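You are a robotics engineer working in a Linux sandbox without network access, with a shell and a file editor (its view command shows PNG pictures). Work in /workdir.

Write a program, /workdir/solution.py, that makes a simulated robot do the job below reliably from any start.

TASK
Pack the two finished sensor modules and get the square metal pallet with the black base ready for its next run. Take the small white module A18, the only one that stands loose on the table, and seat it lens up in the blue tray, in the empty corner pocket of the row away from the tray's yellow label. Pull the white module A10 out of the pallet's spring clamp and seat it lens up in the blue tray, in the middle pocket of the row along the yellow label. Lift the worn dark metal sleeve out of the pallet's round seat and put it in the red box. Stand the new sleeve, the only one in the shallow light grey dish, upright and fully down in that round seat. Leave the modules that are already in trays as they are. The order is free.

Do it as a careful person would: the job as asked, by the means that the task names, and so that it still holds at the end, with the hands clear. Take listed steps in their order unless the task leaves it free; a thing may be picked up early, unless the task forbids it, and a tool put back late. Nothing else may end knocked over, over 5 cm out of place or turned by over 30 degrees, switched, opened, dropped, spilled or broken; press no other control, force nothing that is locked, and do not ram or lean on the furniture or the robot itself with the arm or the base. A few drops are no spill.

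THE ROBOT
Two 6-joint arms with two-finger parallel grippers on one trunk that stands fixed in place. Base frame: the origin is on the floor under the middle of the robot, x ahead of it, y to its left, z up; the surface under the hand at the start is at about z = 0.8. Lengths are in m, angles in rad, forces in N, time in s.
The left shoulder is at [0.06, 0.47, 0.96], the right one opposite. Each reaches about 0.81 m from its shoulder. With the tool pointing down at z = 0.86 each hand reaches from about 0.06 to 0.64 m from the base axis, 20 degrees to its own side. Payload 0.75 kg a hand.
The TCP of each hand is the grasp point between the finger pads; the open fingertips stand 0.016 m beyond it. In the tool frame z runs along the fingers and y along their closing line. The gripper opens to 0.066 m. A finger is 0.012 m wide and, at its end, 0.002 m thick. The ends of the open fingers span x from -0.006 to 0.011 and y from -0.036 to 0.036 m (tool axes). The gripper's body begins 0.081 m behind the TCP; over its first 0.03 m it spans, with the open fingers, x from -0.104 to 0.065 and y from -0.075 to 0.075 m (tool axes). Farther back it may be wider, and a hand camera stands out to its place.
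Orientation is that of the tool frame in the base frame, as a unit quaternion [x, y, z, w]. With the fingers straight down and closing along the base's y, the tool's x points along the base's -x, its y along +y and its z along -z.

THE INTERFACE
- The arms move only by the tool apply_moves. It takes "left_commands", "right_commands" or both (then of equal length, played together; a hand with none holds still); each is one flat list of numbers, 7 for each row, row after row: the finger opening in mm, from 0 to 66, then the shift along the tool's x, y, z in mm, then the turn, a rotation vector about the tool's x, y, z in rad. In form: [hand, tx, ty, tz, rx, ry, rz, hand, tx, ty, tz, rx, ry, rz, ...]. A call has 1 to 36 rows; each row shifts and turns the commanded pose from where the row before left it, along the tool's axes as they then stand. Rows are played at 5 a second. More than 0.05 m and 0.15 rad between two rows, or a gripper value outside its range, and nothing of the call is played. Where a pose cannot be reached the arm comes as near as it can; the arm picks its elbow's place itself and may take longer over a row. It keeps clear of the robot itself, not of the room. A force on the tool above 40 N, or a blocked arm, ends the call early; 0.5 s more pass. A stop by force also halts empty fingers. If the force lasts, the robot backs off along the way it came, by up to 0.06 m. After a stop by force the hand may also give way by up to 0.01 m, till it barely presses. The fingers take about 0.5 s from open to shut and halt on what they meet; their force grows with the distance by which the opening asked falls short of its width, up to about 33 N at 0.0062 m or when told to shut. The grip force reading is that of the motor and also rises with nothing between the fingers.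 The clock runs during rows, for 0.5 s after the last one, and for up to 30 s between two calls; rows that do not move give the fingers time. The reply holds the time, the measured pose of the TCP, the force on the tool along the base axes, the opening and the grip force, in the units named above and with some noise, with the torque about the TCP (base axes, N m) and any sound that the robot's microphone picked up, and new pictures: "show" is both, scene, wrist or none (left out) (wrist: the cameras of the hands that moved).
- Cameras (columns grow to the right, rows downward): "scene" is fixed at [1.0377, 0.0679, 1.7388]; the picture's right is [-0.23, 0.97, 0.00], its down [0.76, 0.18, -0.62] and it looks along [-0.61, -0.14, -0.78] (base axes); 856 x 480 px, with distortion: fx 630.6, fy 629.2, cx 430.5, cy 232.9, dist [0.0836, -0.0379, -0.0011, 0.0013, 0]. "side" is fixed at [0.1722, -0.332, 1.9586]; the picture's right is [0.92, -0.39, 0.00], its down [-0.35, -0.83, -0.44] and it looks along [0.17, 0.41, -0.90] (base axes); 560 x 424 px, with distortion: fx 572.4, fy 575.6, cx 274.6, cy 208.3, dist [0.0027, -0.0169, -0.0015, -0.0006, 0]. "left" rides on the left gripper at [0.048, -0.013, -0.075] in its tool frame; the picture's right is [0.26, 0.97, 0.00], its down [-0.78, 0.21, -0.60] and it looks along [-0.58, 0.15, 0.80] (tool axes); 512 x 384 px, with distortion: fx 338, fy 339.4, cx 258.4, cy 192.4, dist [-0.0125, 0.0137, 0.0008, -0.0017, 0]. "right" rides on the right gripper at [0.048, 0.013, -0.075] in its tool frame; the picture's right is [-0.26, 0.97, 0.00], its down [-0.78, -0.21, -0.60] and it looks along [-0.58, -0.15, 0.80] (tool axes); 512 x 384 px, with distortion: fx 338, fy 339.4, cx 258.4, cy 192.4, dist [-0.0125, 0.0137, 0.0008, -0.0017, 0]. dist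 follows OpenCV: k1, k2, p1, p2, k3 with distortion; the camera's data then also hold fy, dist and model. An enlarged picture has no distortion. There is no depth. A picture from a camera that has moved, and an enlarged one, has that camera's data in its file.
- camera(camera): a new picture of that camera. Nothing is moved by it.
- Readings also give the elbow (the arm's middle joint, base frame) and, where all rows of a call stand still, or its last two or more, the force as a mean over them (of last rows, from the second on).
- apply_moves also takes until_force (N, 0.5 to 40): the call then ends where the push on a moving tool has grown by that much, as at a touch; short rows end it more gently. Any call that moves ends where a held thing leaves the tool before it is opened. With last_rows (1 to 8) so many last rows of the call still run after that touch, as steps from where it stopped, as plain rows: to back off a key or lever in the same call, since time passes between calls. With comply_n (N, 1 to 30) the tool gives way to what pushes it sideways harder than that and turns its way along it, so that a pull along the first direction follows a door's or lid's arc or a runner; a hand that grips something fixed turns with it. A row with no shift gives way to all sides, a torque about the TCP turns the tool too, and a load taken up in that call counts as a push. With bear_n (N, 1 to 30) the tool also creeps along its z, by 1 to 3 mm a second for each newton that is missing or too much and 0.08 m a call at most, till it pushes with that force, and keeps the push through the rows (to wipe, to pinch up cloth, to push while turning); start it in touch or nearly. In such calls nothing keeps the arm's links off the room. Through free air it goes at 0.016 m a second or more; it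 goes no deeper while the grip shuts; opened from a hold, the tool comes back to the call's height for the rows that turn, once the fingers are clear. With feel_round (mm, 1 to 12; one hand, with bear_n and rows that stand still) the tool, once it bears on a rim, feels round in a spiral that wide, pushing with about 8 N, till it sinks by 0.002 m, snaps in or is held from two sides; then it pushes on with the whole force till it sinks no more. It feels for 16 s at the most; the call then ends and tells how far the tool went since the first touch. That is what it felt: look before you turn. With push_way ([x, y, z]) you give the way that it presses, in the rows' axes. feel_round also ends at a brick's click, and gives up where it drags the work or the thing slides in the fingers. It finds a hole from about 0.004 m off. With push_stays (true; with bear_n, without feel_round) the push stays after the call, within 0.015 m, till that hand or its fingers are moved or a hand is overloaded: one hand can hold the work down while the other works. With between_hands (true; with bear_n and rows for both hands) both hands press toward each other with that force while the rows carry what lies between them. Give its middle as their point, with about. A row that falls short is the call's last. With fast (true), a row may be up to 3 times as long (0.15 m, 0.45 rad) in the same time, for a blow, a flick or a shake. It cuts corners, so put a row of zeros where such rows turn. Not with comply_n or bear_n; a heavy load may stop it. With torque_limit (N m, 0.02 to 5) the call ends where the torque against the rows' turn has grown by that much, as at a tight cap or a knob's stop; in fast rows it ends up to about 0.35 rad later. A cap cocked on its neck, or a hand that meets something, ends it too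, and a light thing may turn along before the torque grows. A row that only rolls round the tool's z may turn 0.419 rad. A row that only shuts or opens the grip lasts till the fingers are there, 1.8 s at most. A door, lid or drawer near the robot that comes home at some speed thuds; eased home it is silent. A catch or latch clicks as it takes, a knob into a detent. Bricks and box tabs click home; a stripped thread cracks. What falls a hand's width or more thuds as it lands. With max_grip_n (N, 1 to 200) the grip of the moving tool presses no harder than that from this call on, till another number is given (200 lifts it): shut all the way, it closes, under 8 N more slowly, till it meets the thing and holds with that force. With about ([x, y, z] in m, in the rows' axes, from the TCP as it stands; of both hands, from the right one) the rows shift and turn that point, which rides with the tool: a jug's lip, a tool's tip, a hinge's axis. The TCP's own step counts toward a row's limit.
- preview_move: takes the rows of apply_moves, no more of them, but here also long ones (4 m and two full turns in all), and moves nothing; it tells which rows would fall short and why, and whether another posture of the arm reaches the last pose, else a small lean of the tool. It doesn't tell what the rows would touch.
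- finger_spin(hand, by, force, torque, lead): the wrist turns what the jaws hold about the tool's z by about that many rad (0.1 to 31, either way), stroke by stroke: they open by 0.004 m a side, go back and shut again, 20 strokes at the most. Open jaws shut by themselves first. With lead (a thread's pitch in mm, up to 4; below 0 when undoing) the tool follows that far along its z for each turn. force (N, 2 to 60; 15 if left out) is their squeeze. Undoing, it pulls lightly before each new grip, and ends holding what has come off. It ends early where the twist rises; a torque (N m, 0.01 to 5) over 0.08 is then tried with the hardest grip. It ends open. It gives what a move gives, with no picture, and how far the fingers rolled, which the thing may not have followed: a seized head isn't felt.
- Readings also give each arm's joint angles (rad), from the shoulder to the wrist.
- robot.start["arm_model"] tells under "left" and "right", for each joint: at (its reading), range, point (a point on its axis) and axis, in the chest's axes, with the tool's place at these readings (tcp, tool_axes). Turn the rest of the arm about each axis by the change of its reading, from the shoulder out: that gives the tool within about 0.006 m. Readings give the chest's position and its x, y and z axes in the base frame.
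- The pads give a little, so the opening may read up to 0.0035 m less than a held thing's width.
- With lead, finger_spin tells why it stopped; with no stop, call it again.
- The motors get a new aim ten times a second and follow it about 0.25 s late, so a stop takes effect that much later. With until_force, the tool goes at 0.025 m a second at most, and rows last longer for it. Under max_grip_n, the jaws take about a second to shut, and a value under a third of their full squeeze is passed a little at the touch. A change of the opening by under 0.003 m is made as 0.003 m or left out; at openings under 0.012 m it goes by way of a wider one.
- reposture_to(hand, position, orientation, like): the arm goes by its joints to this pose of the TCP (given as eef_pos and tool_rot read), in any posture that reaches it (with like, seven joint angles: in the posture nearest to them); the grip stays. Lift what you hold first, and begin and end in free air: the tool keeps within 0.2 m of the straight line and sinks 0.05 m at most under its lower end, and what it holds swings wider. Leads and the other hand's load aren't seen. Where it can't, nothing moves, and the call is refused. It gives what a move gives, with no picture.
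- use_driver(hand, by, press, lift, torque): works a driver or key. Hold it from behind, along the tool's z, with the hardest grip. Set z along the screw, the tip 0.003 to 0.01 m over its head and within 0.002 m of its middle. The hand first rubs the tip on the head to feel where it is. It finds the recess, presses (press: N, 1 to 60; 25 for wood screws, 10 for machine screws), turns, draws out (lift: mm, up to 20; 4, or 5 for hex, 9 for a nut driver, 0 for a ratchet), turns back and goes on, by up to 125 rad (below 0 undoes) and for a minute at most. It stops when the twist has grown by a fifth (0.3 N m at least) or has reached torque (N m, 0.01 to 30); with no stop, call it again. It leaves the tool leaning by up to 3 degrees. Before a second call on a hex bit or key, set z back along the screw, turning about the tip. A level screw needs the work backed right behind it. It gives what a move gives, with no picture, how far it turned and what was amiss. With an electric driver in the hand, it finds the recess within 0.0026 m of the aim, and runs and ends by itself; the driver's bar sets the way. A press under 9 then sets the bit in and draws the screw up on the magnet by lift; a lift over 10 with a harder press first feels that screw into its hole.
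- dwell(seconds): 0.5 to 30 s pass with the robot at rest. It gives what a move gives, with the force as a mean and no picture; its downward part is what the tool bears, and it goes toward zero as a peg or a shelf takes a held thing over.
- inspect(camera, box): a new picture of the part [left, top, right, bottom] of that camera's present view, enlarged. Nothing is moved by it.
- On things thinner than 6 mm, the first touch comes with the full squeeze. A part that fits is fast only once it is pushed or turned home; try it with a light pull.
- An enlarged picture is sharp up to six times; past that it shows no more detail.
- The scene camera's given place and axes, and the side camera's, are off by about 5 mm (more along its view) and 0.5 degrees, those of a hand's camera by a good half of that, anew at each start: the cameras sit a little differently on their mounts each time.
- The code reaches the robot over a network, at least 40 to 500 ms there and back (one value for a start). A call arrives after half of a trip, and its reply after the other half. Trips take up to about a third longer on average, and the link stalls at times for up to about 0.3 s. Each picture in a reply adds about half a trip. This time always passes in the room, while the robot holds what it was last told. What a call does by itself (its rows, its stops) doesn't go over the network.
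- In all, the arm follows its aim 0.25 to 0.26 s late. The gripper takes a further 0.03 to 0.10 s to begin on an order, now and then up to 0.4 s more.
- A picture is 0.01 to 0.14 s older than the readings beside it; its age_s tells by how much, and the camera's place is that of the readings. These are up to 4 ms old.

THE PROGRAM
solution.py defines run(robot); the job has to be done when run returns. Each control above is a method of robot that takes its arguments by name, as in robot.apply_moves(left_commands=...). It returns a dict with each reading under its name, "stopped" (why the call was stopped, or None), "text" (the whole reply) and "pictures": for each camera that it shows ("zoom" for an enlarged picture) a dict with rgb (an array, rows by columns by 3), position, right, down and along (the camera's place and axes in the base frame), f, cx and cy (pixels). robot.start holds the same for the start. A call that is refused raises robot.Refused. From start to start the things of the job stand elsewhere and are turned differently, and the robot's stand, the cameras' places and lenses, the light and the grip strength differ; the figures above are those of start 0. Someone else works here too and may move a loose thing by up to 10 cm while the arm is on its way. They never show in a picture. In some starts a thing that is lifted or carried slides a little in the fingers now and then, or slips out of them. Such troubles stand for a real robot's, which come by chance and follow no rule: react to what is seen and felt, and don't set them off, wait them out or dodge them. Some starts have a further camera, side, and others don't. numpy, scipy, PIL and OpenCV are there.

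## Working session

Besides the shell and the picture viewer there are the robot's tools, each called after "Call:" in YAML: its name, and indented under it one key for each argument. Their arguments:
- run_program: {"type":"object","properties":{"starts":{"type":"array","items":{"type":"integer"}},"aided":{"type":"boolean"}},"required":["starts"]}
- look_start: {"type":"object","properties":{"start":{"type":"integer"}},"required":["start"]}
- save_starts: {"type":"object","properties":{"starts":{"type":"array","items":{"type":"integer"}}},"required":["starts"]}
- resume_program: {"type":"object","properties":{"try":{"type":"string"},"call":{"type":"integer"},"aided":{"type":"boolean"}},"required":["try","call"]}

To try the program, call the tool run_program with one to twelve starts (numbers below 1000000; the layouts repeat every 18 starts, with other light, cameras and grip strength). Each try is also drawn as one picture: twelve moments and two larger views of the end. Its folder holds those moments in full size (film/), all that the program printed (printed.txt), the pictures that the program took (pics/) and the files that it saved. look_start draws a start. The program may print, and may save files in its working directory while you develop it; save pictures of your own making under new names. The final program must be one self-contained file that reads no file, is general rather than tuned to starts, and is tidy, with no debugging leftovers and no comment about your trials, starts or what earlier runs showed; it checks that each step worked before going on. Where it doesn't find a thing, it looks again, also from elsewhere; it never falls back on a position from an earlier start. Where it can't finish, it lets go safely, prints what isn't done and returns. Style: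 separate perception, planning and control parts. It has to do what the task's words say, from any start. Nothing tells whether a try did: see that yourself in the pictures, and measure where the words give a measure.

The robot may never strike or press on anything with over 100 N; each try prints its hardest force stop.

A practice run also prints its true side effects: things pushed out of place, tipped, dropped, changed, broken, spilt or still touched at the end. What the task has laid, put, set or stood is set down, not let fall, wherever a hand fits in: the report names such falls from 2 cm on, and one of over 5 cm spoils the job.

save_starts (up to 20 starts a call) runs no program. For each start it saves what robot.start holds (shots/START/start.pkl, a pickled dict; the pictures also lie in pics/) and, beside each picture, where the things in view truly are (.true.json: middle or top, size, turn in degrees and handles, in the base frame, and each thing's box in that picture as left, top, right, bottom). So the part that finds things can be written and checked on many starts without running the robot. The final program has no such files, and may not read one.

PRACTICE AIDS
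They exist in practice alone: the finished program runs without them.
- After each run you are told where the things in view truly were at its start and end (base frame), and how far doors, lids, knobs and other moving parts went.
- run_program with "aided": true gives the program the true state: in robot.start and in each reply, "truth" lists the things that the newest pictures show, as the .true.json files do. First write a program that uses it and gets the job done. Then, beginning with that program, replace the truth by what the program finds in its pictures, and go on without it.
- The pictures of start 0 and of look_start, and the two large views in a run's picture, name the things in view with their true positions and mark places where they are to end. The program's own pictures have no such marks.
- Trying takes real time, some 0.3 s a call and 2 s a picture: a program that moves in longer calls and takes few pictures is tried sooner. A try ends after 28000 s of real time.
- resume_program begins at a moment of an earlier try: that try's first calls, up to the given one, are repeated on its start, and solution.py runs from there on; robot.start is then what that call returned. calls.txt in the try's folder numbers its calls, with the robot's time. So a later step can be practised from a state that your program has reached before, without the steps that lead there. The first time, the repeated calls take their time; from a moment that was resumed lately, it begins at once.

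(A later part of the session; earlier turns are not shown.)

View /workdir/runs/041_start244/film.png

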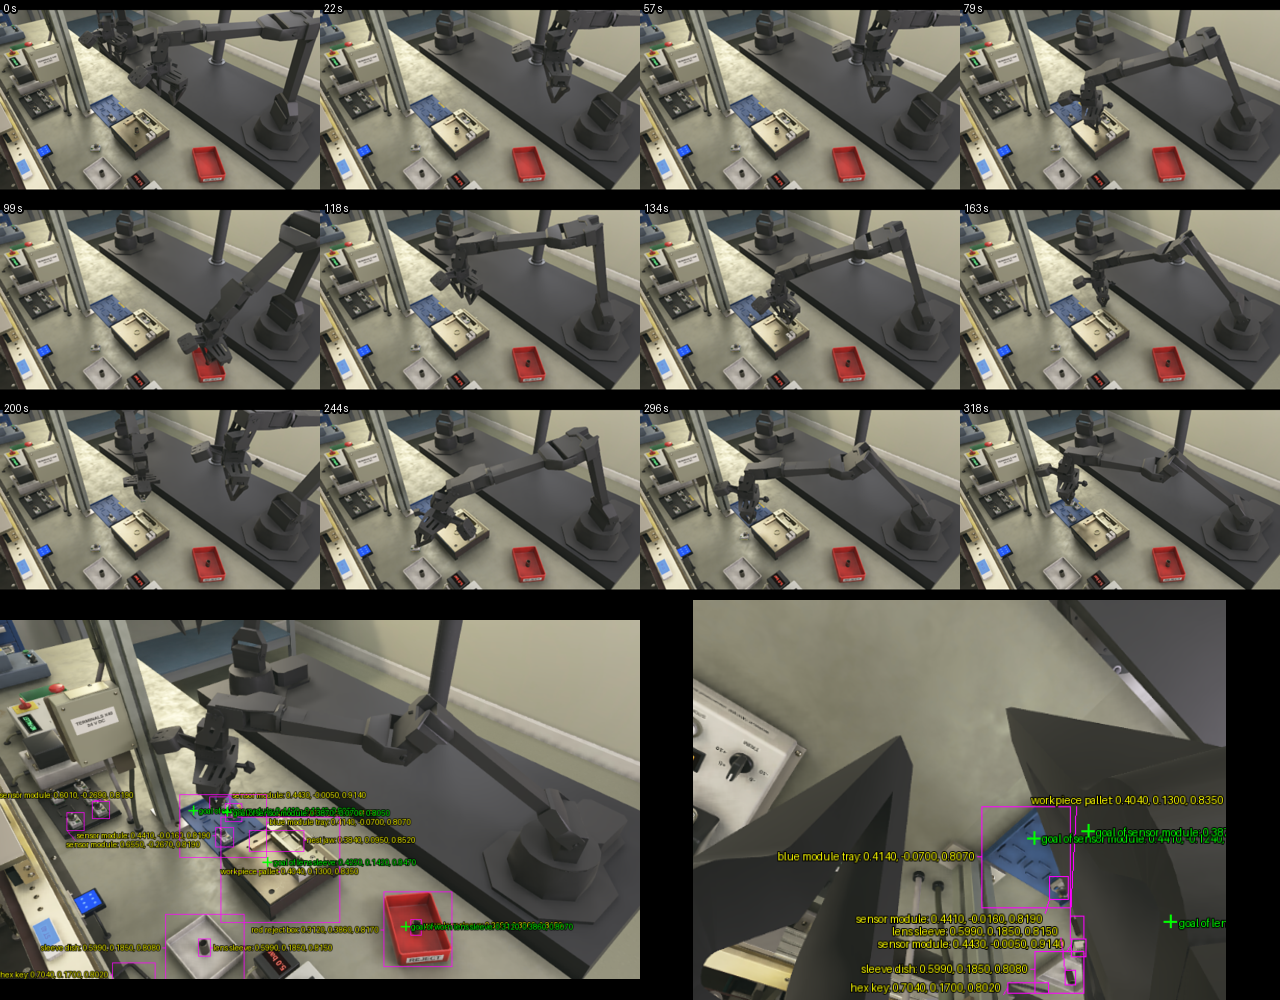

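View /workdir/runs/041_start244/pics/116_scene.png

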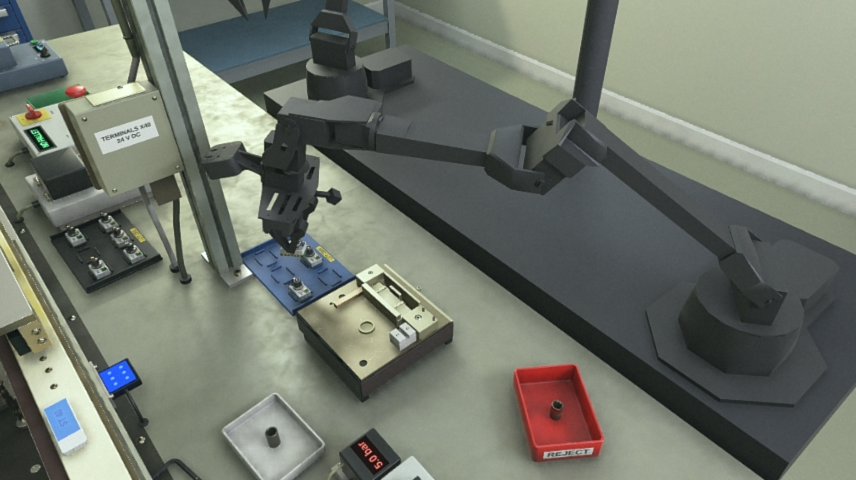

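View /workdir/runs/041_start244/pics/117_side.png

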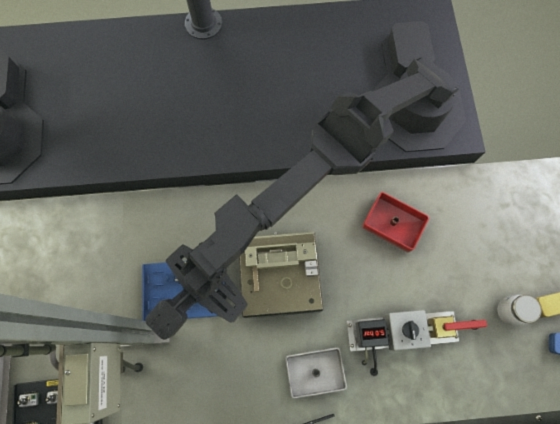

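```bash
cd /workdir && cat src/p3a_models.py
```

```text
class Kind:
    """A sort of thing: its look, its bulk and the turn after which it looks about the same.

    `proof` is the evidence that a close look must give before it counts as found.
    """

    def __init__(self, shape, hull, period=2 * math.pi, proof=0.25):
        self.shape, self.hull, self.period, self.proof = shape, hull, period, proof
        self.sought = self
        self.corners = np.vstack([solid.corners for solid in hull])
        self.middle = (self.corners.min(axis=0) + self.corners.max(axis=0)) / 2
        self.radius = np.linalg.norm(self.corners[:, :2], axis=1).max()


# Where the lens stands on a module (mm), and the direction from it to the flex cable.
LENS, FLEX = 3.56, 12 * DEG


def module_kind():
    """The origin is in the middle of the foot, and x points to the end with the lens."""
    s, lens = Shape(1.0), LENS
    s.solids += [Solid.box((-17, 17), (-11, 11), (0, 3.2)), Solid.box((-15.8, 15.8), (-9.6, 9.6), (3.2, 10.5)),
                 Solid.round(lens, 0, 8.2, (11, 14.5), 7.4), Solid.round(lens, 0, 7.2, (14.5, 16.5)),
                 Solid.box((7.5, 13.5), (0.5, 5), (13, 25)), Solid.box((12.7, 16), (-1, 7), (11, 12.4)),
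                 Solid.box((-15.3, -5.5), (-9, -0.6), (11, 11.9))]
    s.detail = 2.5
    s.rectangle((-17, 17), (-10.8, 10.8), 0.35, GREEN, below=True, sides="xXY")
    s.rectangle((-17, 17), (-10.8, 10.8), 0.25, ANY, below=True, sides="y")
    s.rectangle((-16.3, 16.3), (-10.9, 10.9), 3.3, -DEEP_GREEN, trim=2, below=True, sides="xX")
    s.detail = 100
    s.corners(16.2, 10, (4, 10.5))
    s.rectangle((-16.45, 16.45), (-10.2, 10.2), 11.0, BRIGHT, trim=2, sides="xyY", only=FAR)
    s.rectangle((-16.15, 16.15), (-9.9, 9.9), 10.9, BRIGHT, trim=2, sides="xyY", only=NEAR)
    s.rectangle((-15.33, -5.51), (-9.05, -0.59), 12.13, DEEP_GREEN)
    s.rectangle((12.5, 16.4), (-1.16, 7.08), 12.67, DARK, sides="XyY")
    s.circle(lens, 0, 12.44, 7.86, DARK, NEAR)
    s.circle(lens, 0, 15.49, 7.86, DARK, FAR)
    s.circle(lens, 0, 16.93, 7.38, DARK, NEAR)
    s.barrel(lens, 0, 4.82, (19, 26), DARK)
    s.circle(lens, 0, 25.79, 5.11, ANY, FAR)
    s.circle(lens, 0, 27, 3.83, DARK)
    return Kind(s, [Solid.box((-17, 17), (-11, 11), (0, 12)), Solid.round(lens, 0, 8, (12, 27), 5.5)])


def sleeve_kind(worn):
    """The far side of the worn sleeve's mouth may glint. The new one's lower opening shows through its mouth."""
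    s = Shape(1.0)
    s.barrel(0, 0, 7.3, (1.5, 21.5))
    s.circle(0, 0, 0.2, 7.3, ANY, NEAR)
    if worn:
        s.circle(0, 0, 23.0, 6.05, DARK, NEAR)
        s.circle(0, 0, 23.0, 6.05, ANY, FAR)
    else:
        s.circle(0, 0, 23.0, 5.5, DARK)
        s.circle(0, 0, 23.2, 7.3, ANY, FAR, droop=0.4)
        s.circle(0, 0, 0, 5.55)
        s.solids = Solid.ring((6, 7.3), (0, 22.8))
    return Kind(s, [Solid.round(0, 0, 7.4, (0, 23.2))], period=0, proof=0.35)


def add_ribs(s, x, y):
    """The four ribs round one pocket of a tray."""
    for sign in (1, -1):
        for xs, ys, long_sides in ((sorted((x + sign * 12.73, x + sign * 14.9)), (y - 11.7, y + 11.7), "xX"),
                                   ((x - 8.5, x + 8.5), sorted((y + sign * 18.52, y + sign * 21.03)), "yY")):
            s.solids.append(Solid.box(xs, ys, (5, 8)))
            s.rectangle(xs, ys, 9.0, BRIGHT, only=FAR)
            s.rectangle(xs, ys, 8.8, BRIGHT, only=NEAR)
            s.rectangle(xs, ys, 4.9, DARK, below=True, sides=long_sides)


def filled_pocket():
    """A pocket of any tray, as much as a module in it leaves in sight."""
    s = Shape(1.5)
    s.detail = 2.3
    s.solids.append(Solid.box((-10, 10), (-16, 16), (5, 16)))
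    add_ribs(s, 0, 0)
    return s


def tray_kind():
    """The yellow label lies on the side of -x."""
    s = Shape(2.5)
    s.solids.append(Solid.box((-59.5, 59.5), (-84.5, 84.5), (0, 4)))
    s.rectangle((-59.8, 59.8), (-81, 81), 4.44, BLUE, sides="xX", only=FAR)
    s.rectangle((-59.8, 59.8), (-84.9, 84.9), 1.5, BLUE, below=True)
    s.rectangle((-57, -48.8), (-23.1, 23.1), 5.75, YELLOW)
    s.paint((-40, 50), (-70, 70), 5, (-1, 0, 1))
    s.paint((-55, -51), (-21, 21), 5.75, (0.5, 0.5, -1))
    hull = [Solid.box((-60, 60), (-85, 85), (0, 5)), Solid.box((-42, 42), (-75, 75), (5, 9))]
    for sign in (1, -1):
        hull.append(Solid.box((-59.8, 59.8), (sign * 82.1, sign * 84.9), (5, 14)))
        s.solids.append(hull[-1])
        s.line((-59.8, sign * 84.9, 14), (59.8, sign * 84.9, 14), sign * EY, BLUE, 2, FAR)
    s.detail = 2.3
    for sign in (1, -1):
        s.line((-59.8, sign * 82.1, 14), (59.8, sign * 82.1, 14), -sign * EY, BRIGHT, 2, NEAR)
    for x, y in itertools.product((-27, 27), (-54, 0, 54)):
        add_ribs(s, x, y)
    return Kind(s, hull, proof=0.16)


def pallet_kind():
    """The spring clamp, with its two ribs and its jaw, lies on the side of -x."""
    s = Shape(2.5)
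    s.solids += [Solid.box((-80, 80), (-80, 80), (18, 44)), Solid.box((-79, 77), (-78, 78), (44, 47)),
                 Solid.box((-50, -19), (-43, 38), (47, 58)), Solid.round(21, 12, 11.2, (47, 47.5))]
    s.rectangle((-79.6, 77.3), (-78.1, 78.1), 47)
    for x, y, z, radius in ((59.8, 58.1, 47, 5.44), (12.8, -60.1, 47, 5.44), (32.5, -60.1, 47, 2.3),
                            (-36.2, -55.1, 69, 4), (-36.2, 53.2, 62, 4), (21, 12, 51.2, 8.6)):
        s.circle(x, y, z, radius, DARK)
    s.circle(21, 12, 51.2, 11.45)
    s.circle(21, 12, 47, 11.45, ANY, NEAR)
    s.detail = 3.2
    for xs, ys, z in (((-40, -19), (-25.6, -22.4), 61.5), ((-40, -19), (14.5, 17.7), 61.5),
                      ((-44, -40.5), (-16.1, 8.1), 67)):
        s.rectangle(xs, ys, z, BRIGHT, sides="yY")
    s.detail = 100
    first = len(s.solids)
    s.block((-13.3, 31.7), (-52.9, -44), (48, 54.3), foot=None, upright=False)
    s.block((-54.1, -16.4), (-64.9, -43.6), (47, 69))
    s.block((-18.7, -11.3), (-43.6, 38.2), (47, 68.1), foot=None)
    s.block((-54.1, -50.8), (-43.6, 38.2), (47, 68.1), upright=False)
    s.block((-54.1, -20.4), (38.2, 76.1), (47, 62))
    s.block((-16.1, 11.5), (52.3, 74.1), (47, 65.5), top=None, foot=BRIGHT, upright=False, trim=2)
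    s.rectangle((-16.1, -5), (52.3, 74.1), 65.5, BRIGHT, 2)
    s.rectangle((0.4, 11.5), (52.3, 74.1), 65.5, BRIGHT, 2)
    return Kind(s, [Solid.box((-80, 80), (-80, 80), (0, 47)), Solid.box((-54, -12), (-44, 38), (47, 62.3)),
                    Solid.box((-54, -46), (44, 76), (47, 72)), Solid.round(21, 12, 11.5, (47, 51.2))]
                + s.solids[first:], proof=0.33)


def tub_kind(x, y, height, wall, floor, tone):
    s = Shape(2.5)
    for sign in (1, -1):
        s.solids += [Solid.box((sign * (x - 2), sign * (x - 0.7)), (0.7 - y, y - 0.7), (0, height - 1)),
                     Solid.box((0.7 - x, x - 0.7), (sign * (y - 2), sign * (y - 0.7)), (0, height - 1))]
    s.rectangle((-x, x), (-y, y), height, tone, 6, only=FAR)
    if tone is BRIGHT:
        s.rectangle((-x, x), (-y, y), height + 0.5, tone, 6, only=NEAR)
    else:
        s.rectangle((-x, x), (-y, y), 0.4, tone, 6, below=True)
        s.paint((-30, 30), (-40, 40), height / 2, (1, -1, 0))
    s.detail = wall
    s.rectangle((wall - x, x - wall), (wall - y, y - wall), height + 0.2, DARK, 4)
    hull = [Solid.box((-x, x), (-y, y), (0, floor))]
    for sign in (1, -1):
        hull += [Solid.box((sign * (x - 3), sign * x), (-y, y), (0, height)),
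                 Solid.box((-x, x), (sign * (y - 3), sign * y), (0, height))]
    return Kind(s, hull, math.pi, proof=0.16)


def dish_kind():
    """From afar its thin rim shows as a bright line, which is wider than the rim itself."""
    kind, line = tub_kind(55, 40, 16, 2.7, 4, BRIGHT), Shape(2.5)
    for grown, tone in ((1.5, BRIGHT), (-4.2, DARK)):
        line.rectangle((-55 - grown, 55 + grown), (-40 - grown, 40 + grown), 16, tone, 6)
    kind.sought, kind.proof = Kind(line, kind.hull, kind.period), 0.48
    return kind


def post_foot(height):
    s = Shape(4)
    s.solids.append(Solid.box((-19, 19), (-19, 19), (0, 620)))
    for face in (EX, -EX, EY, -EY):
        side = np.cross(EZ, face)
        s.line(20 * (face + side) + 8 * EZ, 20 * (face + side) + height * EZ)
        for sign in (1, -1):
            foot = 20 * face + sign * 4.2 * side
            s.line(foot + 10 * EZ, foot + height * EZ, sign * side, DARK)
    s.spacing = 1.5
    s.rectangle((-20.4, 20.4), (-50.8, 50.8), 4, BRIGHT, sides="yY")
    for sign in (1, -1):
        s.rectangle((-20.4, 20.4), sorted((sign * 20, sign * 50.8)), 4, BRIGHT, sides="xX")
    return s


def post_kind():
    """The tall post on the bench, with its terminal box on the side of +x."""
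    s = post_foot(160)
    s.spacing = 4
    s.block((20.3, 121.9), (-26.4, 16.8), (205, 325), trim=6)
    kind = Kind(s, [Solid.box((-20, 20), (-20, 20), (0, 640)), Solid.box((20, 125), (-50, 20), (185, 345)),
                    Solid.box((20, 80), (-55, 10), (0, 640)), Solid.box((-20, 20), (-50, 50), (0, 4)),
                    Solid.box((-10, 4), (-43, 43), (0, 11))])
    kind.sought = Kind(post_foot(40), [Solid.box((-20, 20), (-50, 50), (0, 20))], math.pi)
    return kind


MODULE, TRAY, PALLET, POST = module_kind(), tray_kind(), pallet_kind(), post_kind()
NEW_SLEEVE, WORN_SLEEVE = sleeve_kind(worn=False), sleeve_kind(worn=True)
DISH, BOX, FILLED_POCKET = dish_kind(), tub_kind(40, 55.5, 33.7, 2, 3, RED), filled_pocket()
HOSTS = {"pallet": PALLET, "tray": TRAY, "box": BOX, "dish": DISH}
LARGE = {**HOSTS, "post": POST}
SMALL = {"worn": WORN_SLEEVE, "A10": MODULE, "A18": MODULE, "new": NEW_SLEEVE}

# Places on the things, each in the frame of its thing.
POCKETS = {(row, place): standing(row * 27 * MM, place * 54 * MM, -90 * DEG, 5 * MM)
           for row in (-1, 1) for place in (-1, 0, 1)}
CLAMP = standing(-29.9 * MM, -3.9 * MM, -90 * DEG, 58.8 * MM)
SEAT, PALLET_TOP = standing(21 * MM, 12 * MM, 0, 47 * MM), standing(55 * MM, -28 * MM, 0, 47 * MM)
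FLOORS = {"dish": 4.2 * MM, "box": 3 * MM, "tray": 5 * MM, "pallet": 47 * MM, None: 0.0}

# The gripper, in the tool's frame. TIP lies between the fingertips.
TIP = np.array([2.5, 0, 15.5]) * MM


def finger_solids(opening):
    solids = []
    for sign in (1, -1):
        tip = [(x, y, 15.5) for x in (-2.4, 7.5) for y in (0, 1.8)]
        knee = [(x, y, -41) for x in (-22, 19) for y in (5.5, 26)]
        root = list(itertools.product((-27, 30), (4, 26), (-44, -82)))
        for corners in (tip + knee, knee + root):
            solids.append(Solid((np.array(corners) * MM + opening / 2 * EY) * (1, sign, 1)))
    return solids


def finger_shape(opening):
    """The outlines of the fingers as the hand's camera sees them."""
    s = Shape(1.2)
    for sign in (1, -1):
        inner, outer, back, edge, shoulder = (
            (np.array(point) + (opening / MM / 2 - 0.08) * EY) * (1, sign, 1)
            for point in ((-2.18, 0, 15.16), (7.31, 0, 15.16), (-12.9, 3.02, -14), (7.31, 3.04, 15.16),
                          (13.18, 15.82, -14)))
        s.line(inner, outer, -sign * EY, DARK, 1)
        s.line(inner, back, (-1, -sign, 0), DARK, 1)
        s.line(edge, shoulder, (1, sign, 1), DARK, 1)
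    return s


def palm_solids(side):
    """The rail, the wrist, the block on its bracket and the small camera."""
    camera_y = -13 if side == "left" else 13
    rail = [(x, y, z) for z in (-81, -103) for sign in (1, -1)
            for x, y in ((-24, sign * 75), (22, sign * 75), (-34, sign * 20), (28, sign * 20))]
    block = [(x, y, z) for y in (-23, 23) for x, z in ((-104, -96), (-64, -113), (-74, -141), (-115, -123))]
    return [Solid(np.array(rail) * MM), Solid(np.array(block) * MM),
            Solid.box((-70, 24), (-20, 20), (-115, -138)), Solid.round(0, 0, 34, (-103, -215)),
            Solid.box((42, 63), (camera_y - 10, camera_y + 10), (-74, -94))]


PLATFORM = Solid.box((-200, 172), (-610, 610), (780, 836))
```

```bash
cd /workdir && cat src/p5_world.py
```

```text
class Belief:
    """A Kalman filter over named poses and vectors.

    `ties` are dicts {name: matrix}, which give some error as a sum over the errors of the named values.
    """

    def __init__(self):
        self.values, self.spans, self.covariance = {}, {}, np.zeros((0, 0))

    def __getitem__(self, name):
        return self.values[name]

    def _matrix(self, ties, rows):
        H = np.zeros((rows, len(self.covariance)))
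        for name, matrix in ties.items():
            H[:, self.spans[name]] = matrix
        return H

    def set(self, name, value, covariance, ties=None):
        size = len(covariance)
        if name not in self.spans:
            self.spans[name] = slice(len(self.covariance), len(self.covariance) + size)
            self.covariance = np.pad(self.covariance, (0, size))
        span, H = self.spans[name], self._matrix(ties or {}, size)
        shared = H @ self.covariance
        self.covariance[span], self.covariance[:, span] = shared, shared.T
        self.covariance[span, span] = shared @ H.T + covariance
        self.values[name] = value

    def loosen(self, covariance, effects):
        """Allows for an unseen change, which moves each named value by its matrix in `effects`."""
        G = self._matrix({name: matrix.T for name, matrix in effects.items()}, len(covariance)).T
        self.covariance += G @ covariance @ G.T

    def covariance_of(self, ties):
        H = self._matrix(ties, 6)
        return H @ self.covariance @ H.T

    def learn(self, ties, before, step, after):
        """Takes in that the tied error, so far of covariance `before`, is `step` with covariance `after`."""
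        gain = self.covariance @ self._matrix(ties, 6).T @ np.linalg.inv(before)
        self.covariance -= gain @ (before - after) @ gain.T
        self.covariance = (self.covariance + self.covariance.T) / 2
        change = gain @ step
        for name, value in self.values.items():
            part = change[self.spans[name]]
            self.values[name] = value @ twist(part) if value.ndim == 2 else value + part


def resting(T, shift, turn, sink=0.2 * MM, lean=0.15 * DEG):
    """Covariance, in a thing's axes, of its pose on a level surface."""
    A = adjoint(pose(rotation=T[:3, :3].T))
    return A @ spread((shift, shift, sink), (lean, lean, turn)) @ A.T


class Hand:
    """What is known of one arm: its last reading, its camera's mount and what it holds."""

    def __init__(self, side, start):
        self.side = side
        self.joints, self.opening = read_joints(side, start), start[side + "_opening"]
        self.mount = self.given_mount = inverse(forward(side, self.joints)) @ View(start["pictures"][side]).pose
        self.mount_score = 0.2
        self.held = self.hold = self.sight = self.width = None
        self.palm = palm_solids(side)


class World:
    """Where the things and the hands truly are, as far as the pictures tell.

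    The error of each arm is modelled as six joint offsets and a shift of its shoulder.
    """

    SEEN, CLEAR, CERTAIN = 0.2, 0.3, 0.45
    ARM_ERROR = np.diag(np.r_[np.array([1.0, 1.0, 1.5, 3.0, 3.0, 3.0]) * DEG, np.full(3, 4 * MM)] ** 2)

    def __init__(self, start):
        self.belief = Belief()
        self.kinds, self.hosts, self.rests, self.lost = {}, {}, {}, {}
        self.missed, self.certain, self.clutter = [], set(), Clutter()
        self.hands = {side: Hand(side, start) for side in SIDES}
        self.given = {name: View(start["pictures"][name]).pose for name in ("scene", "side")
                      if name in start["pictures"]}
        for side in SIDES:
            self.forget(side)
        for name, T in self.given.items():
            self.belief.set(name, T, spread((5 * MM, 5 * MM, 8 * MM), 0.5 * DEG))
        for side in SIDES:
            self.calibrate(View(start["pictures"][side], side))

    def __getitem__(self, name):
        hand = self.holder(name)
        return self.tool(hand.side) @ hand.hold if hand else self.belief[name]

    def __contains__(self, name):
        return name in self.kinds

    # ---- the arms

    def frames(self, side, q=None):
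        """True poses of upper arm, forearm and tool at these readings."""
        error = self.belief[side]
        return pose(error[6:]) @ links(side, (self.hands[side].joints if q is None else q) + error[:6])

    def tool(self, side, q=None):
        return self.frames(side, q)[2]

    def joints_for(self, side, T):
        """The readings at which the tool truly has these poses."""
        error = self.belief[side]
        return joints_for(side, pose(-error[6:]) @ T) - error[:6]

    def take_reading(self, reply):
        for side, hand in self.hands.items():
            joints = read_joints(side, reply)
            way = np.abs(joints - hand.joints)
            if way.max() > 0.002:
                drift = np.r_[0.0008 + 0.01 * way + 0.003 * way[:5].max(), np.full(3, 0.0002 + 0.002 * way.max())]
                self.belief.loosen(np.diag(drift ** 2), {side: np.eye(9)})
            hand.joints, hand.opening = joints, reply[side + "_opening"]

    def forget(self, side):
        self.belief.set(side, np.zeros(9), self.ARM_ERROR)

    def distrust(self, side):
        self.belief.loosen(self.ARM_ERROR / 12, {side: np.eye(9)})

    def arm_solids(self, side):
        hand, (upper, fore, tool) = self.hands[side], self.frames(side)
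        return [solid.moved(tool) for solid in hand.palm + finger_solids(hand.opening)] + [
            Solid.box((-35, 85), (-50, 50), (-60, 330)).moved(upper),
            Solid.box((-30, 30), (-45, 45), (-30, 320)).moved(fore)]

    # ---- the things

    def holder(self, name):
        return next((hand for hand in self.hands.values() if hand.held == name), None)

    def lying_about(self):
        return [name for name in self.kinds if not self.holder(name)]

    def hulls(self, but=None):
        return [solid.moved(self[name]) for name in self.lying_about() if name != but
                for solid in self.kinds[name].hull]

    def enter(self, name, kind, T, covariance, host=None):
        """Notes a thing; one that rests on a host shares the host's error."""
        ties = {host: adjoint(inverse(T) @ self[host])} if host else None
        self.kinds[name], self.hosts[name] = kind, host
        self.belief.set(name, T, covariance, ties)
        for guest, (guest_kind, stance) in self.lost.pop(name, {}).items():
            self.enter(guest, guest_kind, T @ stance, resting(stance, 1.5 * MM, 3 * DEG), name)

    def ground(self, point):
        """The thing that would bear what stands at a point, or None for the table."""
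        for host in FLOORS:
            if host in self:
                if (np.abs(apply(inverse(self[host]), point)) < self.kinds[host].corners.max(axis=0))[:2].all():
                    return host
        return None

    def note_rest(self, name):
        host = self.hosts[name]
        self.rests[name] = host, inverse(self[host]) @ self[name] if host else self[name]

    def guests(self, host):
        return [name for name in self.lying_about() if self.hosts[name] == host]

    def unsettle(self, name, shift, turn):
        """Allows for a thing having slid and turned on its ground, with all that rests on it."""
        effects = {other: adjoint(inverse(self[other]) @ self[name]) for other in [name] + self.guests(name)}
        self.belief.loosen(resting(self[name], shift, turn), effects)

    def lose(self, name):
        """Takes a thing off the map, with what rests on it; its last pose is kept."""
        hand = self.holder(name)
        if hand:
            self.belief.values[name], hand.held = self[name], None
        else:
            self.note_rest(name)
        self.lost[name] = {guest: (self.kinds.pop(guest), inverse(self[name]) @ self[guest])
                           for guest in self.guests(name)}
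        self.missed.append((name, self[name][:2, 3]))
        self.kinds.pop(name)

    def times_missed(self, name, T):
        return sum(other == name and np.linalg.norm(T[:2, 3] - place) < 0.015 for other, place in self.missed)

    def proof(self, name, T):
        """The evidence that a small thing needs to count as found at T; more where it was missed again and again."""
        return SMALL[name].proof + 0.08 * np.clip(self.times_missed(name, T) - 1, 0, 2)

    # ---- the cameras

    def view(self, camera, picture):
        view = View(picture, camera)
        self.aim(view)
        return view

    def aim(self, view, but=None):
        """Gives the view its camera's pose as now believed, and the bodies in its way."""
        hand = self.hands.get(view.camera)
        if hand:
            tool = self.tool(hand.side)
            view.pose = tool @ hand.mount
            view.screens = [solid.moved(tool) for solid in finger_solids(hand.opening)]
        else:
            view.pose = self.belief[view.camera]
            view.screens = [solid for side in SIDES for solid in self.arm_solids(side)]
        for name, kind in self.kinds.items():
            if name != but:
                view.screens += [solid.moved(self[name]) for solid in kind.shape.solids]

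    def camera_ties(self, camera, T, q=None):
        """How the camera's error seems to move a thing at T."""
        if camera in self.given:
            return {camera: -adjoint(inverse(T) @ self.belief[camera])}
        q = self.hands[camera].joints if q is None else q
        tool = self.tool(camera, q)
        J = np.c_[jacobian(camera, q + self.belief[camera][:6]), np.vstack([tool[:3, :3].T, np.zeros((3, 3))])]
        return {camera: -adjoint(inverse(T) @ tool) @ J}

    def try_pose(self, view, kind, T, covariance, ties=None):
        """Fits a thing that may be at T, without believing it yet."""
        ties = {**self.camera_ties(view.camera, T), **(ties or {})}
        blur = spread(0.15 * MM + 0.002 * kind.radius, (1 * MM / kind.radius + 0.01) * 0.1)
        prior = Fit(T, self.belief.covariance_of(ties) + covariance + blur)
        return prior, locate(view, kind.shape, prior), ties

    def observe(self, view, name, least=SEEN, within=np.inf):
        """Looks for a known thing near its believed pose, and learns from it; whether it is seen."""
        self.aim(view, but=name)
        prior, fit, ties = self.try_pose(view, self.kinds[name], self[name], 0, {name: np.eye(6)})
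        if not self.kinds[name].period:
            fit.pose = fit.pose @ standing(0, 0, -difference(prior.pose, fit.pose)[5], 0)
        step = difference(prior.pose, fit.pose)
        if fit.score < least or fit.count < 25 or np.linalg.norm(step[:3]) > within:
            return False
        if fit.evidence > self.CERTAIN:
            self.certain.add(name)
        self.belief.learn(ties, prior.covariance, step, fit.covariance)
        seen = inverse(view.pose) @ fit.pose
        self.aim(view, but=name)
        if np.linalg.norm(step[:3]) > 4 * MM:
            rest = difference(inverse(view.pose) @ self[name], seen)
            self.belief.learn(ties, prior.covariance, rest, prior.covariance)
        return True

    def observe_widely(self, view, name):
        """Looks farther out for a thing, as if it had been nudged or the arm's error had changed."""
        kept = self.belief.covariance.copy()
        self.distrust(view.camera)
        self.unsettle(name, 4 * MM, 6 * DEG)
        seen = self.observe(view, name, least=self.CLEAR, within=0.015)
        if not seen:
            self.belief.covariance = kept
        return seen

    def doubt(self, side, q, name):
        """How far off a thing may be from where the hand, at these joint readings, would expect it."""
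        ties = {**self.camera_ties(side, self[name], q), name: np.eye(6)}
        return math.sqrt(np.linalg.eigvalsh(self.belief.covariance_of(ties)[:3, :3]).max())

    def in_sight(self, view, name):
        """The share of a thing's edges that the view should show."""
        self.aim(view, but=name)
        return Outline(view, self.kinds[name].shape, self[name], most=100).share

    def calibrate(self, view):
        """Finds how the camera sits on its hand, from the outlines of the empty fingers."""
        hand = self.hands[view.camera]
        view.pose, view.screens = hand.given_mount, []
        A = adjoint(view.pose)
        fit = locate(view, finger_shape(hand.opening), Fit(np.eye(4), A @ spread(3 * MM, 0.3 * DEG) @ A.T))
        if fit.score > hand.mount_score:
            hand.mount, hand.mount_score = inverse(fit.pose) @ view.pose, fit.score
        self.aim(view)
        return fit

    def take_hold(self, view, name):
        """Notes that the hand has closed on a thing, and how that looks from its camera."""
        self.note_rest(name)
        self._note_hold(view, name, self[name])

    def _note_hold(self, view, name, T):
        hand = self.hands[view.camera]
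        self.aim(view, but=name)
        hand.sight, hand.width = as_seen(view, self.kinds[name].shape, T), hand.opening
        hand.held, hand.hold, self.hosts[name] = name, inverse(self.tool(hand.side)) @ T, None

    def _feel(self, ties, axis, shift):
        """Takes in that a touch has shown the tied error's shift along one axis."""
        before = self.belief.covariance_of(ties) + spread(0.5 * MM, 0.1 * DEG)
        gain = before[axis] / (before[axis, axis] + (0.3 * MM) ** 2)
        self.belief.learn(ties, before, gain * shift, before - np.outer(gain, before[axis]))

    def touch(self, side, level):
        """Learns the arm's error in height from what it holds having met the ground at this level."""
        T = pose(self[self.hands[side].held][:3, 3])
        self._feel(self.camera_ties(side, T), 2, T[2, 3] - level)

    def centre(self, side, name, T):
        """Learns from fingers that have shut on a thing that it is centred, as with the tool at T in its frame."""
        between = self[name] @ T @ pose(TIP)
        ties = {**self.camera_ties(side, between), name: adjoint(inverse(between) @ self[name])}
        self._feel(ties, 1, -(inverse(self.tool(side)) @ between)[1, 3])

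    def let_go(self, view, host, level):
        """Notes how a thing has settled as the fingers opened: upright on a level, or otherwise."""
        hand = self.hands[view.camera]
        name, T = hand.held, self[hand.held]
        self.aim(view, but=name)
        upright = levelled(T, level)
        settled = locate(view, hand.sight, Fit(upright, resting(upright, MM, 2 * DEG, 0.6 * MM, 0.7 * DEG)))
        askew = locate(view, hand.sight, Fit(T, spread(2.5 * MM, 7 * DEG)))
        hand.held = None
        if settled.evidence > askew.evidence - 0.15:
            T = levelled(settled.pose, level)
            self.enter(name, self.kinds[name], T, resting(T, 0.7 * MM, DEG), host)
        else:
            self.enter(name, self.kinds[name], askew.pose, spread(MM, 3 * DEG), host)

    def observe_held(self, view, in_touch):
        """Follows the held thing where the view clearly shows that it has slid down or swung in the fingers.

        A sleeve, which is held by its middle, hardly swings unless it touches something.
        """
        hand = self.hands[view.camera]
        self.aim(view, but=hand.held)
        A = adjoint(inverse(hand.hold) @ pose(TIP))

        def fit(covariance):
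            return locate(view, hand.sight, Fit(self[hand.held], A @ covariance @ A.T))

        is_module = self.kinds[hand.held] is MODULE
        down = np.r_[self.tool(hand.side)[2, :3] * (3 * MM, 0, 3 * MM), 0, 0, 0]
        swing = (8 if is_module else 4 if in_touch else 1.5) * DEG
        play = spread((0.7 * MM, 0.3 * MM, 0.7 * MM), (DEG, swing, DEG)) + np.outer(down, down)
        still, slid = fit(spread(0.15 * MM, 0.3 * DEG)), fit(play)
        if is_module and max(still.evidence, slid.evidence) < self.CLEAR:
            slid = fit(5 * play)
        if max(still.evidence, slid.evidence) < self.SEEN or hand.opening < hand.width - 5 * MM:
            self._find_in_hand(view)
        elif slid.evidence > max(still.evidence + (0.12 if in_touch else 0.035), self.CLEAR):
            hand.hold = inverse(self.tool(hand.side)) @ slid.pose

    def _find_in_hand(self, view):
        """Finds the held thing anew. A module may have slid so far that the fingers have shut on its lens tube."""
        hand = self.hands[view.camera]
        kind, tool = self.kinds[hand.held], self.tool(hand.side)
        by_tube = kind is MODULE and hand.opening < 17 * MM
        off_centre = apply(hand.hold, np.array([LENS, 0, 20] if by_tube else [0, 0, 10]) * MM)[1]
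        T = shifted(self[hand.held], -off_centre * tool[:3, 1])
        A = adjoint(inverse(T) @ tool @ pose(TIP))
        play = A @ spread((2 * MM, 2 * MM if by_tube else 0.4 * MM, 2 * MM), 4 * DEG) @ A.T
        drops = (8, 12, 16) if hand.opening < hand.width - 5 * MM else (0, 4)
        fit = max((locate(view, kind.shape, Fit(shifted(T, -drop * MM * EZ), play)) for drop in drops),
                  key=lambda fit: fit.evidence)
        if fit.evidence > self.SEEN:
            self._note_hold(view, hand.held, fit.pose)
```

```bash
cd /workdir && cat dev/hooks.py; cat dev/lib.py | head -80; cat build.sh; cat dev/lg.sh dev/sm.sh
```

```text
# ---------------------------------------------------------------- dev hooks
import pickle as _pk, traceback as _tb, time as _time, os as _os
np.set_printoptions(precision=1, suppress=True, linewidth=200)
_LOG, _REC, _N, _OBS, _STAT = [], [], [0], [], []
_DRAW = _os.environ.get("DRAW")


def _log(*a):
    _LOG.append(f"[{_N[0]}] " + " ".join(str(x) for x in a))


def _d(A, B):
    d = difference(A, B)
    return np.r_[d[:3] * 1000, d[3:] / DEG]


class _Robot:
    def __init__(s, r):
        s.r, s.start, s.Refused = r, r.start, r.Refused
        _REC.append(("start", {}, s._slim(r.start)))

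    def _slim(s, rep):
        rep = dict(rep)
        rep["pictures"] = {k: dict(c, rgb=cv2.imencode(".png", np.asarray(c["rgb"]))[1]) if not _DRAW else None for k, c in rep.get("pictures", {}).items()}
        return rep

    def __getattr__(s, name):
        def call(**kw):
            _N[0] += 1
            rep = getattr(s.r, name)(**kw)
            _REC.append((name, kw, s._slim(rep)))
            _watch(rep)
            extra = [l for l in rep["text"].split("\n") if l and not l.startswith(("time", "left", "right", "chest"))]
            if name == "apply_moves" and extra: _log("TEXT", extra)
            if name == "apply_moves":
                side = "left" if "left_commands" in kw else "right"
                _log("move", side[0], "t=%.0f" % rep["time"], "rows", len(kw[side + "_commands"]) // 7, "open %.1f" % (rep[side + "_opening"] * 1000), "F", np.array(rep[side + "_wrist_force"]))
            return rep
        return call


def _overlay(view, shape, T, tag):
    if not _DRAW: return
    im = cv2.resize(view.rgb[..., ::-1].copy(), None, fx=2, fy=2, interpolation=cv2.INTER_CUBIC)
    o = Outline(view, shape, T)
    if len(o):
        for p, k in zip(o.pixels, o.matches(1.0)[1]):
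            cv2.circle(im, tuple(np.round(((p + .5) * 2 - .5) * 8).astype(int)), 8, (0, 255, 0) if k > 0.4 else (0, 0, 255), -1, cv2.LINE_AA, 3)
    cv2.imwrite(f"{_DRAW}/{_N[0]:03d}_{tag}.jpg", im)


def _wrap(cls, name):
    def deco(f):
        old = getattr(cls, name)
        setattr(cls, name, lambda *a, **k: f(old, *a, **k))
    return deco


@_wrap(World, "observe")
def _(old, w, view, name, **k):
    rel = inverse(view.pose) @ w[name]
    seen = old(w, view, name, **k)
    fit = _FITS[-1]
    if fit.count and not isinstance(name, tuple):
        _OBS.append((_N[0], name, view.camera, view.pose.copy(), inverse(view.pose) @ w[name], fit.score if seen else -1, [s.planes.astype(np.float32) for s in view.screens]))
    if fit.count:
        _log("  obs", view.camera[:2], name, "sc %.2f n %d sh %.2f" % (fit.score, fit.count, fit.share), "sd %.1f chi %.0f" % _STAT[-1], "inn", _d(rel, inverse(view.pose) @ w[name]), "" if seen else "UNSEEN")
        _overlay(view, w.kinds[name].shape, w[name], str(name))
    return seen


@_wrap(World, "doubt")
def _(old, w, side, q, name):
    r = old(w, side, q, name)
    _log("  doubt", side, name, "%.1f" % (r * 1000))
    return r


@_wrap(World, "take_hold")
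def _(old, w, view, name):
    old(w, view, name)
    h = w.hands[view.camera]
    _log("HOLD", name, "n", len(h.sight.rows), "mid", apply(h.hold, (0, 0, 0.01)) * 1000, "axis", h.hold[:3, 2] / DEG)
    _overlay(view, h.sight, w[name], "hold")


@_wrap(World, "observe_held")
def _(old, w, view, in_touch):
    h = w.hands[view.camera]
    H = h.hold
    _FITS.clear()
    fit = old(w, view, in_touch)
    still, slid = _FITS[0], _FITS[min(1, len(_FITS) - 1)]
    T = w.tool(h.side) @ H
    _log("  held", h.held, "still %.2f slid %.2f" % (still.evidence, slid.evidence), _d(T, slid.pose), "SLID" if h.hold is not H else "", _truth(h.held), _bel(w, h.held))
    _overlay(view, h.sight, w[h.held], "held")
    return fit


@_wrap(World, "let_go")
def _(old, w, view, *a):
    name = w.hands[view.camera].held
    T = w[name]
    old(w, view, *a)
    _log("  LETGO", name, "settled %.2f askew %.2f" % tuple(f.evidence for f in _FITS[-2:]), _d(T, _FITS[-2].pose), _d(T, _FITS[-1].pose), _truth(name))
    _overlay(view, w.hands[view.camera].sight, w[name], "letgo")


_FITS, _locate = [], locate


def locate(*a):
    _FITS[:] = _FITS[-7:] + [_locate(*a)]
    return _FITS[-1]


_IDX = {"A18": (0, 1), "A10": (2, 3), "worn": (4, 5), "new": (6, 7)}
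_LAST = {}


def _truth(name):
    t = _REC[-1][2].get("truth")
    if not t or len(t) < 8 or t[7]["name"] != "round pallet seat": return ""
    a, b = (t[i] for i in _IDX[name])
    return "true %s tilt %s" % (np.round((np.array(a["centre"]) - b.get("top", b.get("centre"))) * 1000).astype(int), a["tilt"])


def _watch(rep):
    t = rep.get("truth")
    if not t or len(t) < 8 or t[7]["name"] != "round pallet seat": return
    for i, n in enumerate(("A18", "pk18", "A10", "pk10", "worn", "box", "new", "seat")):
        p = np.array(t[i].get("centre", t[i].get("top")))
        held = any(rep.get(s + "_gripper_force", 0) > 5 and np.linalg.norm(p - rep[s + "_eef_pos"]) < 0.06 for s in SIDES)
        if "left_opening" not in rep: held = _LAST.get(n, (0, 0))[1]
        if n in _LAST and not held and np.linalg.norm(p - _LAST[n][0]) > 0.0025:
            _log("TRUTH", n, "was held" if _LAST[n][1] else "moved", np.round(_LAST[n][0] * 1000).astype(int), np.round(p * 1000).astype(int), "tilt", t[i].get("tilt"), "yaw", t[i]["yaw"])
        _LAST[n] = p, held


@_wrap(World, "try_pose")
def _(old, w, view, kind, T, cov, ties=None):
    r = old(w, view, kind, T, cov, ties)
    st = difference(r[0].pose, r[1].pose)
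    _STAT[:] = [(1000 * math.sqrt(np.linalg.eigvalsh(r[0].covariance[:3, :3]).max()), st[:5] @ np.linalg.solve(r[0].covariance[:5, :5], st[:5]))]
    if ties is None: _log("  try", view.camera[:2], (T[:2, 3] * 1000), "sc %.2f n %d sh %.2f" % (r[1].score, r[1].count, r[1].share))
    return r


@_wrap(World, "calibrate")
def _(old, w, view):
    m = w.hands[view.camera].mount
    fit = old(w, view)
    _log("  cal", view.camera, "%.2f" % fit.score, _d(m, w.hands[view.camera].mount))
    return fit


@_wrap(Arm, "follow")
def _(old, a, path, *x, **k):
    q0 = a.hand.joints.copy()
    r = old(a, path, *x, **k)
    _log("  bend %.2f dq" % (path[-1][2] - STRAIGHT_ELBOW), np.round((path[-1] - q0) * 1000).astype(int), "miss", (path[-1] - a.hand.joints) * 1000, "mm", (forward(a.side, a.hand.joints) - forward(a.side, path[-1]))[:3, 3] * 1000)
    return r


@_wrap(Planner, "carriage")
def _(old, p, name, goal):
    _pk.dump((p.world.belief.values, {s: (h.joints, h.opening, h.mount, h.held, h.hold) for s, h in p.world.hands.items()}, list(p.world.kinds), p.world.hosts, p.world.clutter.__dict__), open(f"{_DRAW or '.'}/plan{_N[0]:03d}.pkl", "wb"))
    r = old(p, name, goal)
    if r is None: return _log("PLAN", name, "none")
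    g, pl = r
    _log("PLAN", name, g.side, "w %.0f tilt %.0f r %.1f" % (g.width * 1000, math.degrees(math.asin(g.pose[2, 0])), g.roughness), "to", pl.host, pl.pose(p.world)[:3, 3] * 1000, "yaw %.0f" % (yaw_of(pl.pose(p.world)) / DEG))
    return g, pl


@_wrap(Planner, "haul")
def _(old, p, name):
    r = old(p, name)
    if r: _log("PLAN haul", r[0].side, "r %.1f tilt %.0f" % (r[0].roughness, math.degrees(math.asin(r[0].pose[2, 0]))), _d(p.world[name], r[1] @ inverse(r[0].pose)))
    return r


@_wrap(Job, "steer")
def _(old, j, *a, **k):
    n = _N[0]
    r = old(j, *a, **k)
    _log("STEER", _N[0] - n, "miss", r * 1000)
    return r


@_wrap(Job, "put")
def _(old, j, side, place, **k):
    name = j.world.hands[side].held
    r = old(j, side, place, **k)
    _log("PUT", name, _d(place.pose(j.world), j.world[name]), _truth(name), "play", j.arms[side].play.state[6:] * 1000, "err", j.world.belief[side][:6] / DEG, j.world.belief[side][6:] * 1000)
    return r


@_wrap(Job, "survey")
def _(old, j):
    old(j)
    _log("SURVEY", {n: (*np.round(j.world[n][:2, 3] * 1000).astype(int).tolist(), round(yaw_of(j.world[n]) / DEG)) for n in j.world.kinds}, j.filled)


_search = search


def search(view, kind, *a, **k):
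    r = _search(view, kind, *a, **k)
    _log("  search", view.camera, "r%.0f" % (kind.radius * 1000), [("%.2f" % f.evidence, *np.round(f.pose[:2, 3] * 1000).astype(int).tolist()) for f in r[:3]])
    return r


_run, _print = run, print


def print(*a):
    _log("PRINT", *a)
    _print(*a)


def run(robot):
    t0 = _time.process_time()
    try:
        _run(_Robot(robot))
    except BaseException:
        _log(_tb.format_exc())
        _print(_tb.format_exc()[-600:])
    finally:
        _log("cpu %.0f" % (_time.process_time() - t0))
        open(f"{_DRAW}/log.txt" if _DRAW else "log.txt", "w").write("\n".join(_LOG) + "\n")
        if not _DRAW: _pk.dump(_REC, open("rec.pkl", "wb"))
        _pk.dump(_OBS, open(f"{_DRAW}/obs.pkl" if _DRAW else "obs.pkl", "wb"))



@_wrap(World, "_find_in_hand")
def _(old, w, view):
    h = w.hands[view.camera]
    T = w[h.held]
    old(w, view)
    _log("CAUGHT", h.held, [round(f.evidence, 2) for f in _FITS[-3:]], _d(T, w[h.held]), _truth(h.held))
    _overlay(view, h.sight, w[h.held], "caught")


def _bel(w, name):
    if name != "new" or "pallet" not in w: return ""
    t = _REC[-1][2].get("truth")
    b = (apply(w[name], (0, 0, 0.0113)) - (w["pallet"] @ SEAT)[:3, 3]) * 1000
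    return "bel %s" % b
import glob,pickle,sys,json,os
sys.path.insert(0,'/workdir/dev')
exec(''.join(open(f).read() for f in sorted(glob.glob('/workdir/src/p*.py'))))
np.set_printoptions(precision=3,suppress=True,linewidth=170)
from mont import mont
def pics(run):
    L=pickle.load(open(f'/workdir/runs/{run}/log.pkl','rb')); o={}
    for e in L:
        if e['kind']=='pic':
            for k,c in e['rep']['pictures'].items():
                o[f"{e['side']}_{e['tag']}{'_z' if k=='zoom' else ''}"]=dict(c,state=e.get('state'),side=e['side'])
    return o
def draw(view,items,s=1,crop=None):
    im=cv2.resize(view.rgb[...,::-1].copy(),None,fx=s,fy=s,interpolation=cv2.INTER_CUBIC)
    for shape,T in items:
        o=Outline(view,shape,T)
        if not len(o): continue
        off,w=o.matches(1.0)
        for p,k in zip(o.pixels,w):
            cv2.circle(im,tuple(np.round(((p+.5)*s-.5)*8).astype(int)),5,(0,255,0) if k>0.4 else (0,0,255),-1,cv2.LINE_AA,3)
    return im
def things(start):
    t=json.load(open(f'/workdir/shots/{start}/pics/000_scene.true.json'))['things']
    d={k:np.array(t[i].get('centre',t[i].get('top'))) for i,k in enumerate(['A18','pk18','A10','pk10','worn','box','new','seat'])}
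    o=dict(A18=standing(*d['A18'][:2],t[0]['yaw']*DEG),box=standing(*d['box'][:2],t[5]['yaw']*DEG),
      pallet=standing(d['seat'][0]-.021,d['seat'][1]-.012),tray=standing(d['pk10'][0]+.027,d['pk10'][1]),
      A10=standing(*d['A10'][:2],-90*DEG,.859),A17=standing(d['pk10'][0]+.054,d['pk10'][1]+.054,-90*DEG,.805),
      worn=standing(*d['worn'][:2],0,.847),new=standing(*d['new'][:2],0,.804),dish=standing(*d['new'][:2],-86*DEG))
    return o
def tri(views,pix,origin):
    A=np.zeros((3,3));b=np.zeros(3);rs=[]
    for v,p in zip(views,pix):
        e=v.pose[:3,3]; r=unit(v.on_level([p],0.5)[0]-e); M=np.eye(3)-np.outer(r,r); A+=M;b+=M@e; rs.append((M,e))
    X=np.linalg.solve(A,b)
    return (X-origin)*1000,max(np.linalg.norm(M@(X-e)) for M,e in rs)*1000
KINDS=dict(pallet=PALLET,tray=TRAY,box=BOX,dish=DISH,post=POST,A18=MODULE,A10=MODULE,worn=WORN_SLEEVE,new=NEW_SLEEVE)
def load_plan(path):
    vals,hands,names,hosts,cl=pickle.load(open(path,'rb'))
    w=World(pickle.load(open('/workdir/shots/0/start.pkl','rb')))
    for n in names: w.enter(n,KINDS.get(n,MODULE),vals[n],spread(MM,DEG))
    w.belief.values.update(vals); w.hosts=hosts; w.clutter.__dict__.update(cl)
    for s,h in w.hands.items(): h.joints,h.opening,h.mount,h.held,h.hold=hands[s]
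    return w
#!/bin/sh
# ./build.sh -> final solution.py ; ./build.sh dev [faults] -> with logging hooks
cd /workdir
if [ "$1" = dev ]; then cat src/p*.py dev/hooks.py > solution.py; else cat src/p*.py > solution.py; fi
if [ -n "$2" ]; then echo "_FAULT = '$2'.split()" >> solution.py; cat dev/faults.py >> solution.py; fi
python3 -c "import ast;ast.parse(open('solution.py').read())"
#!/bin/sh
# dev/lg.sh RUN from to [pattern]
awk -v a=$2 -v b=$3 '/^\[/{n=substr($1,2)+0; if(n>=a&&n<=b)print}' /workdir/runs/$1/log.txt | grep -E "${4:-.}" | sed -E 's/ +/ /g; s/\[ /[/g; s/ \]/]/g; s/-0\.( |\])/0\1/g; s/\.( |\])/\1/g' | cut -c1-230
#!/bin/sh
# dev/sm.sh RUN [pattern]: summary of all starts of a run
for d in /workdir/runs/$1_start*; do echo "== ${d##*/} $(tail -1 $d/log.txt)"; grep -E "${2:-TRUTH|SLID|PRINT|TEXT|Error|Trouble}" $d/log.txt | sed -E 's/ +/ /g; s/\[ /[/g; s/ \]/]/g; s/-0\.( |\])/0\1/g; s/\.( |\])/\1/g' | cut -c1-${3:-130} | uniq -f1 | head -${4:-14}; done
```

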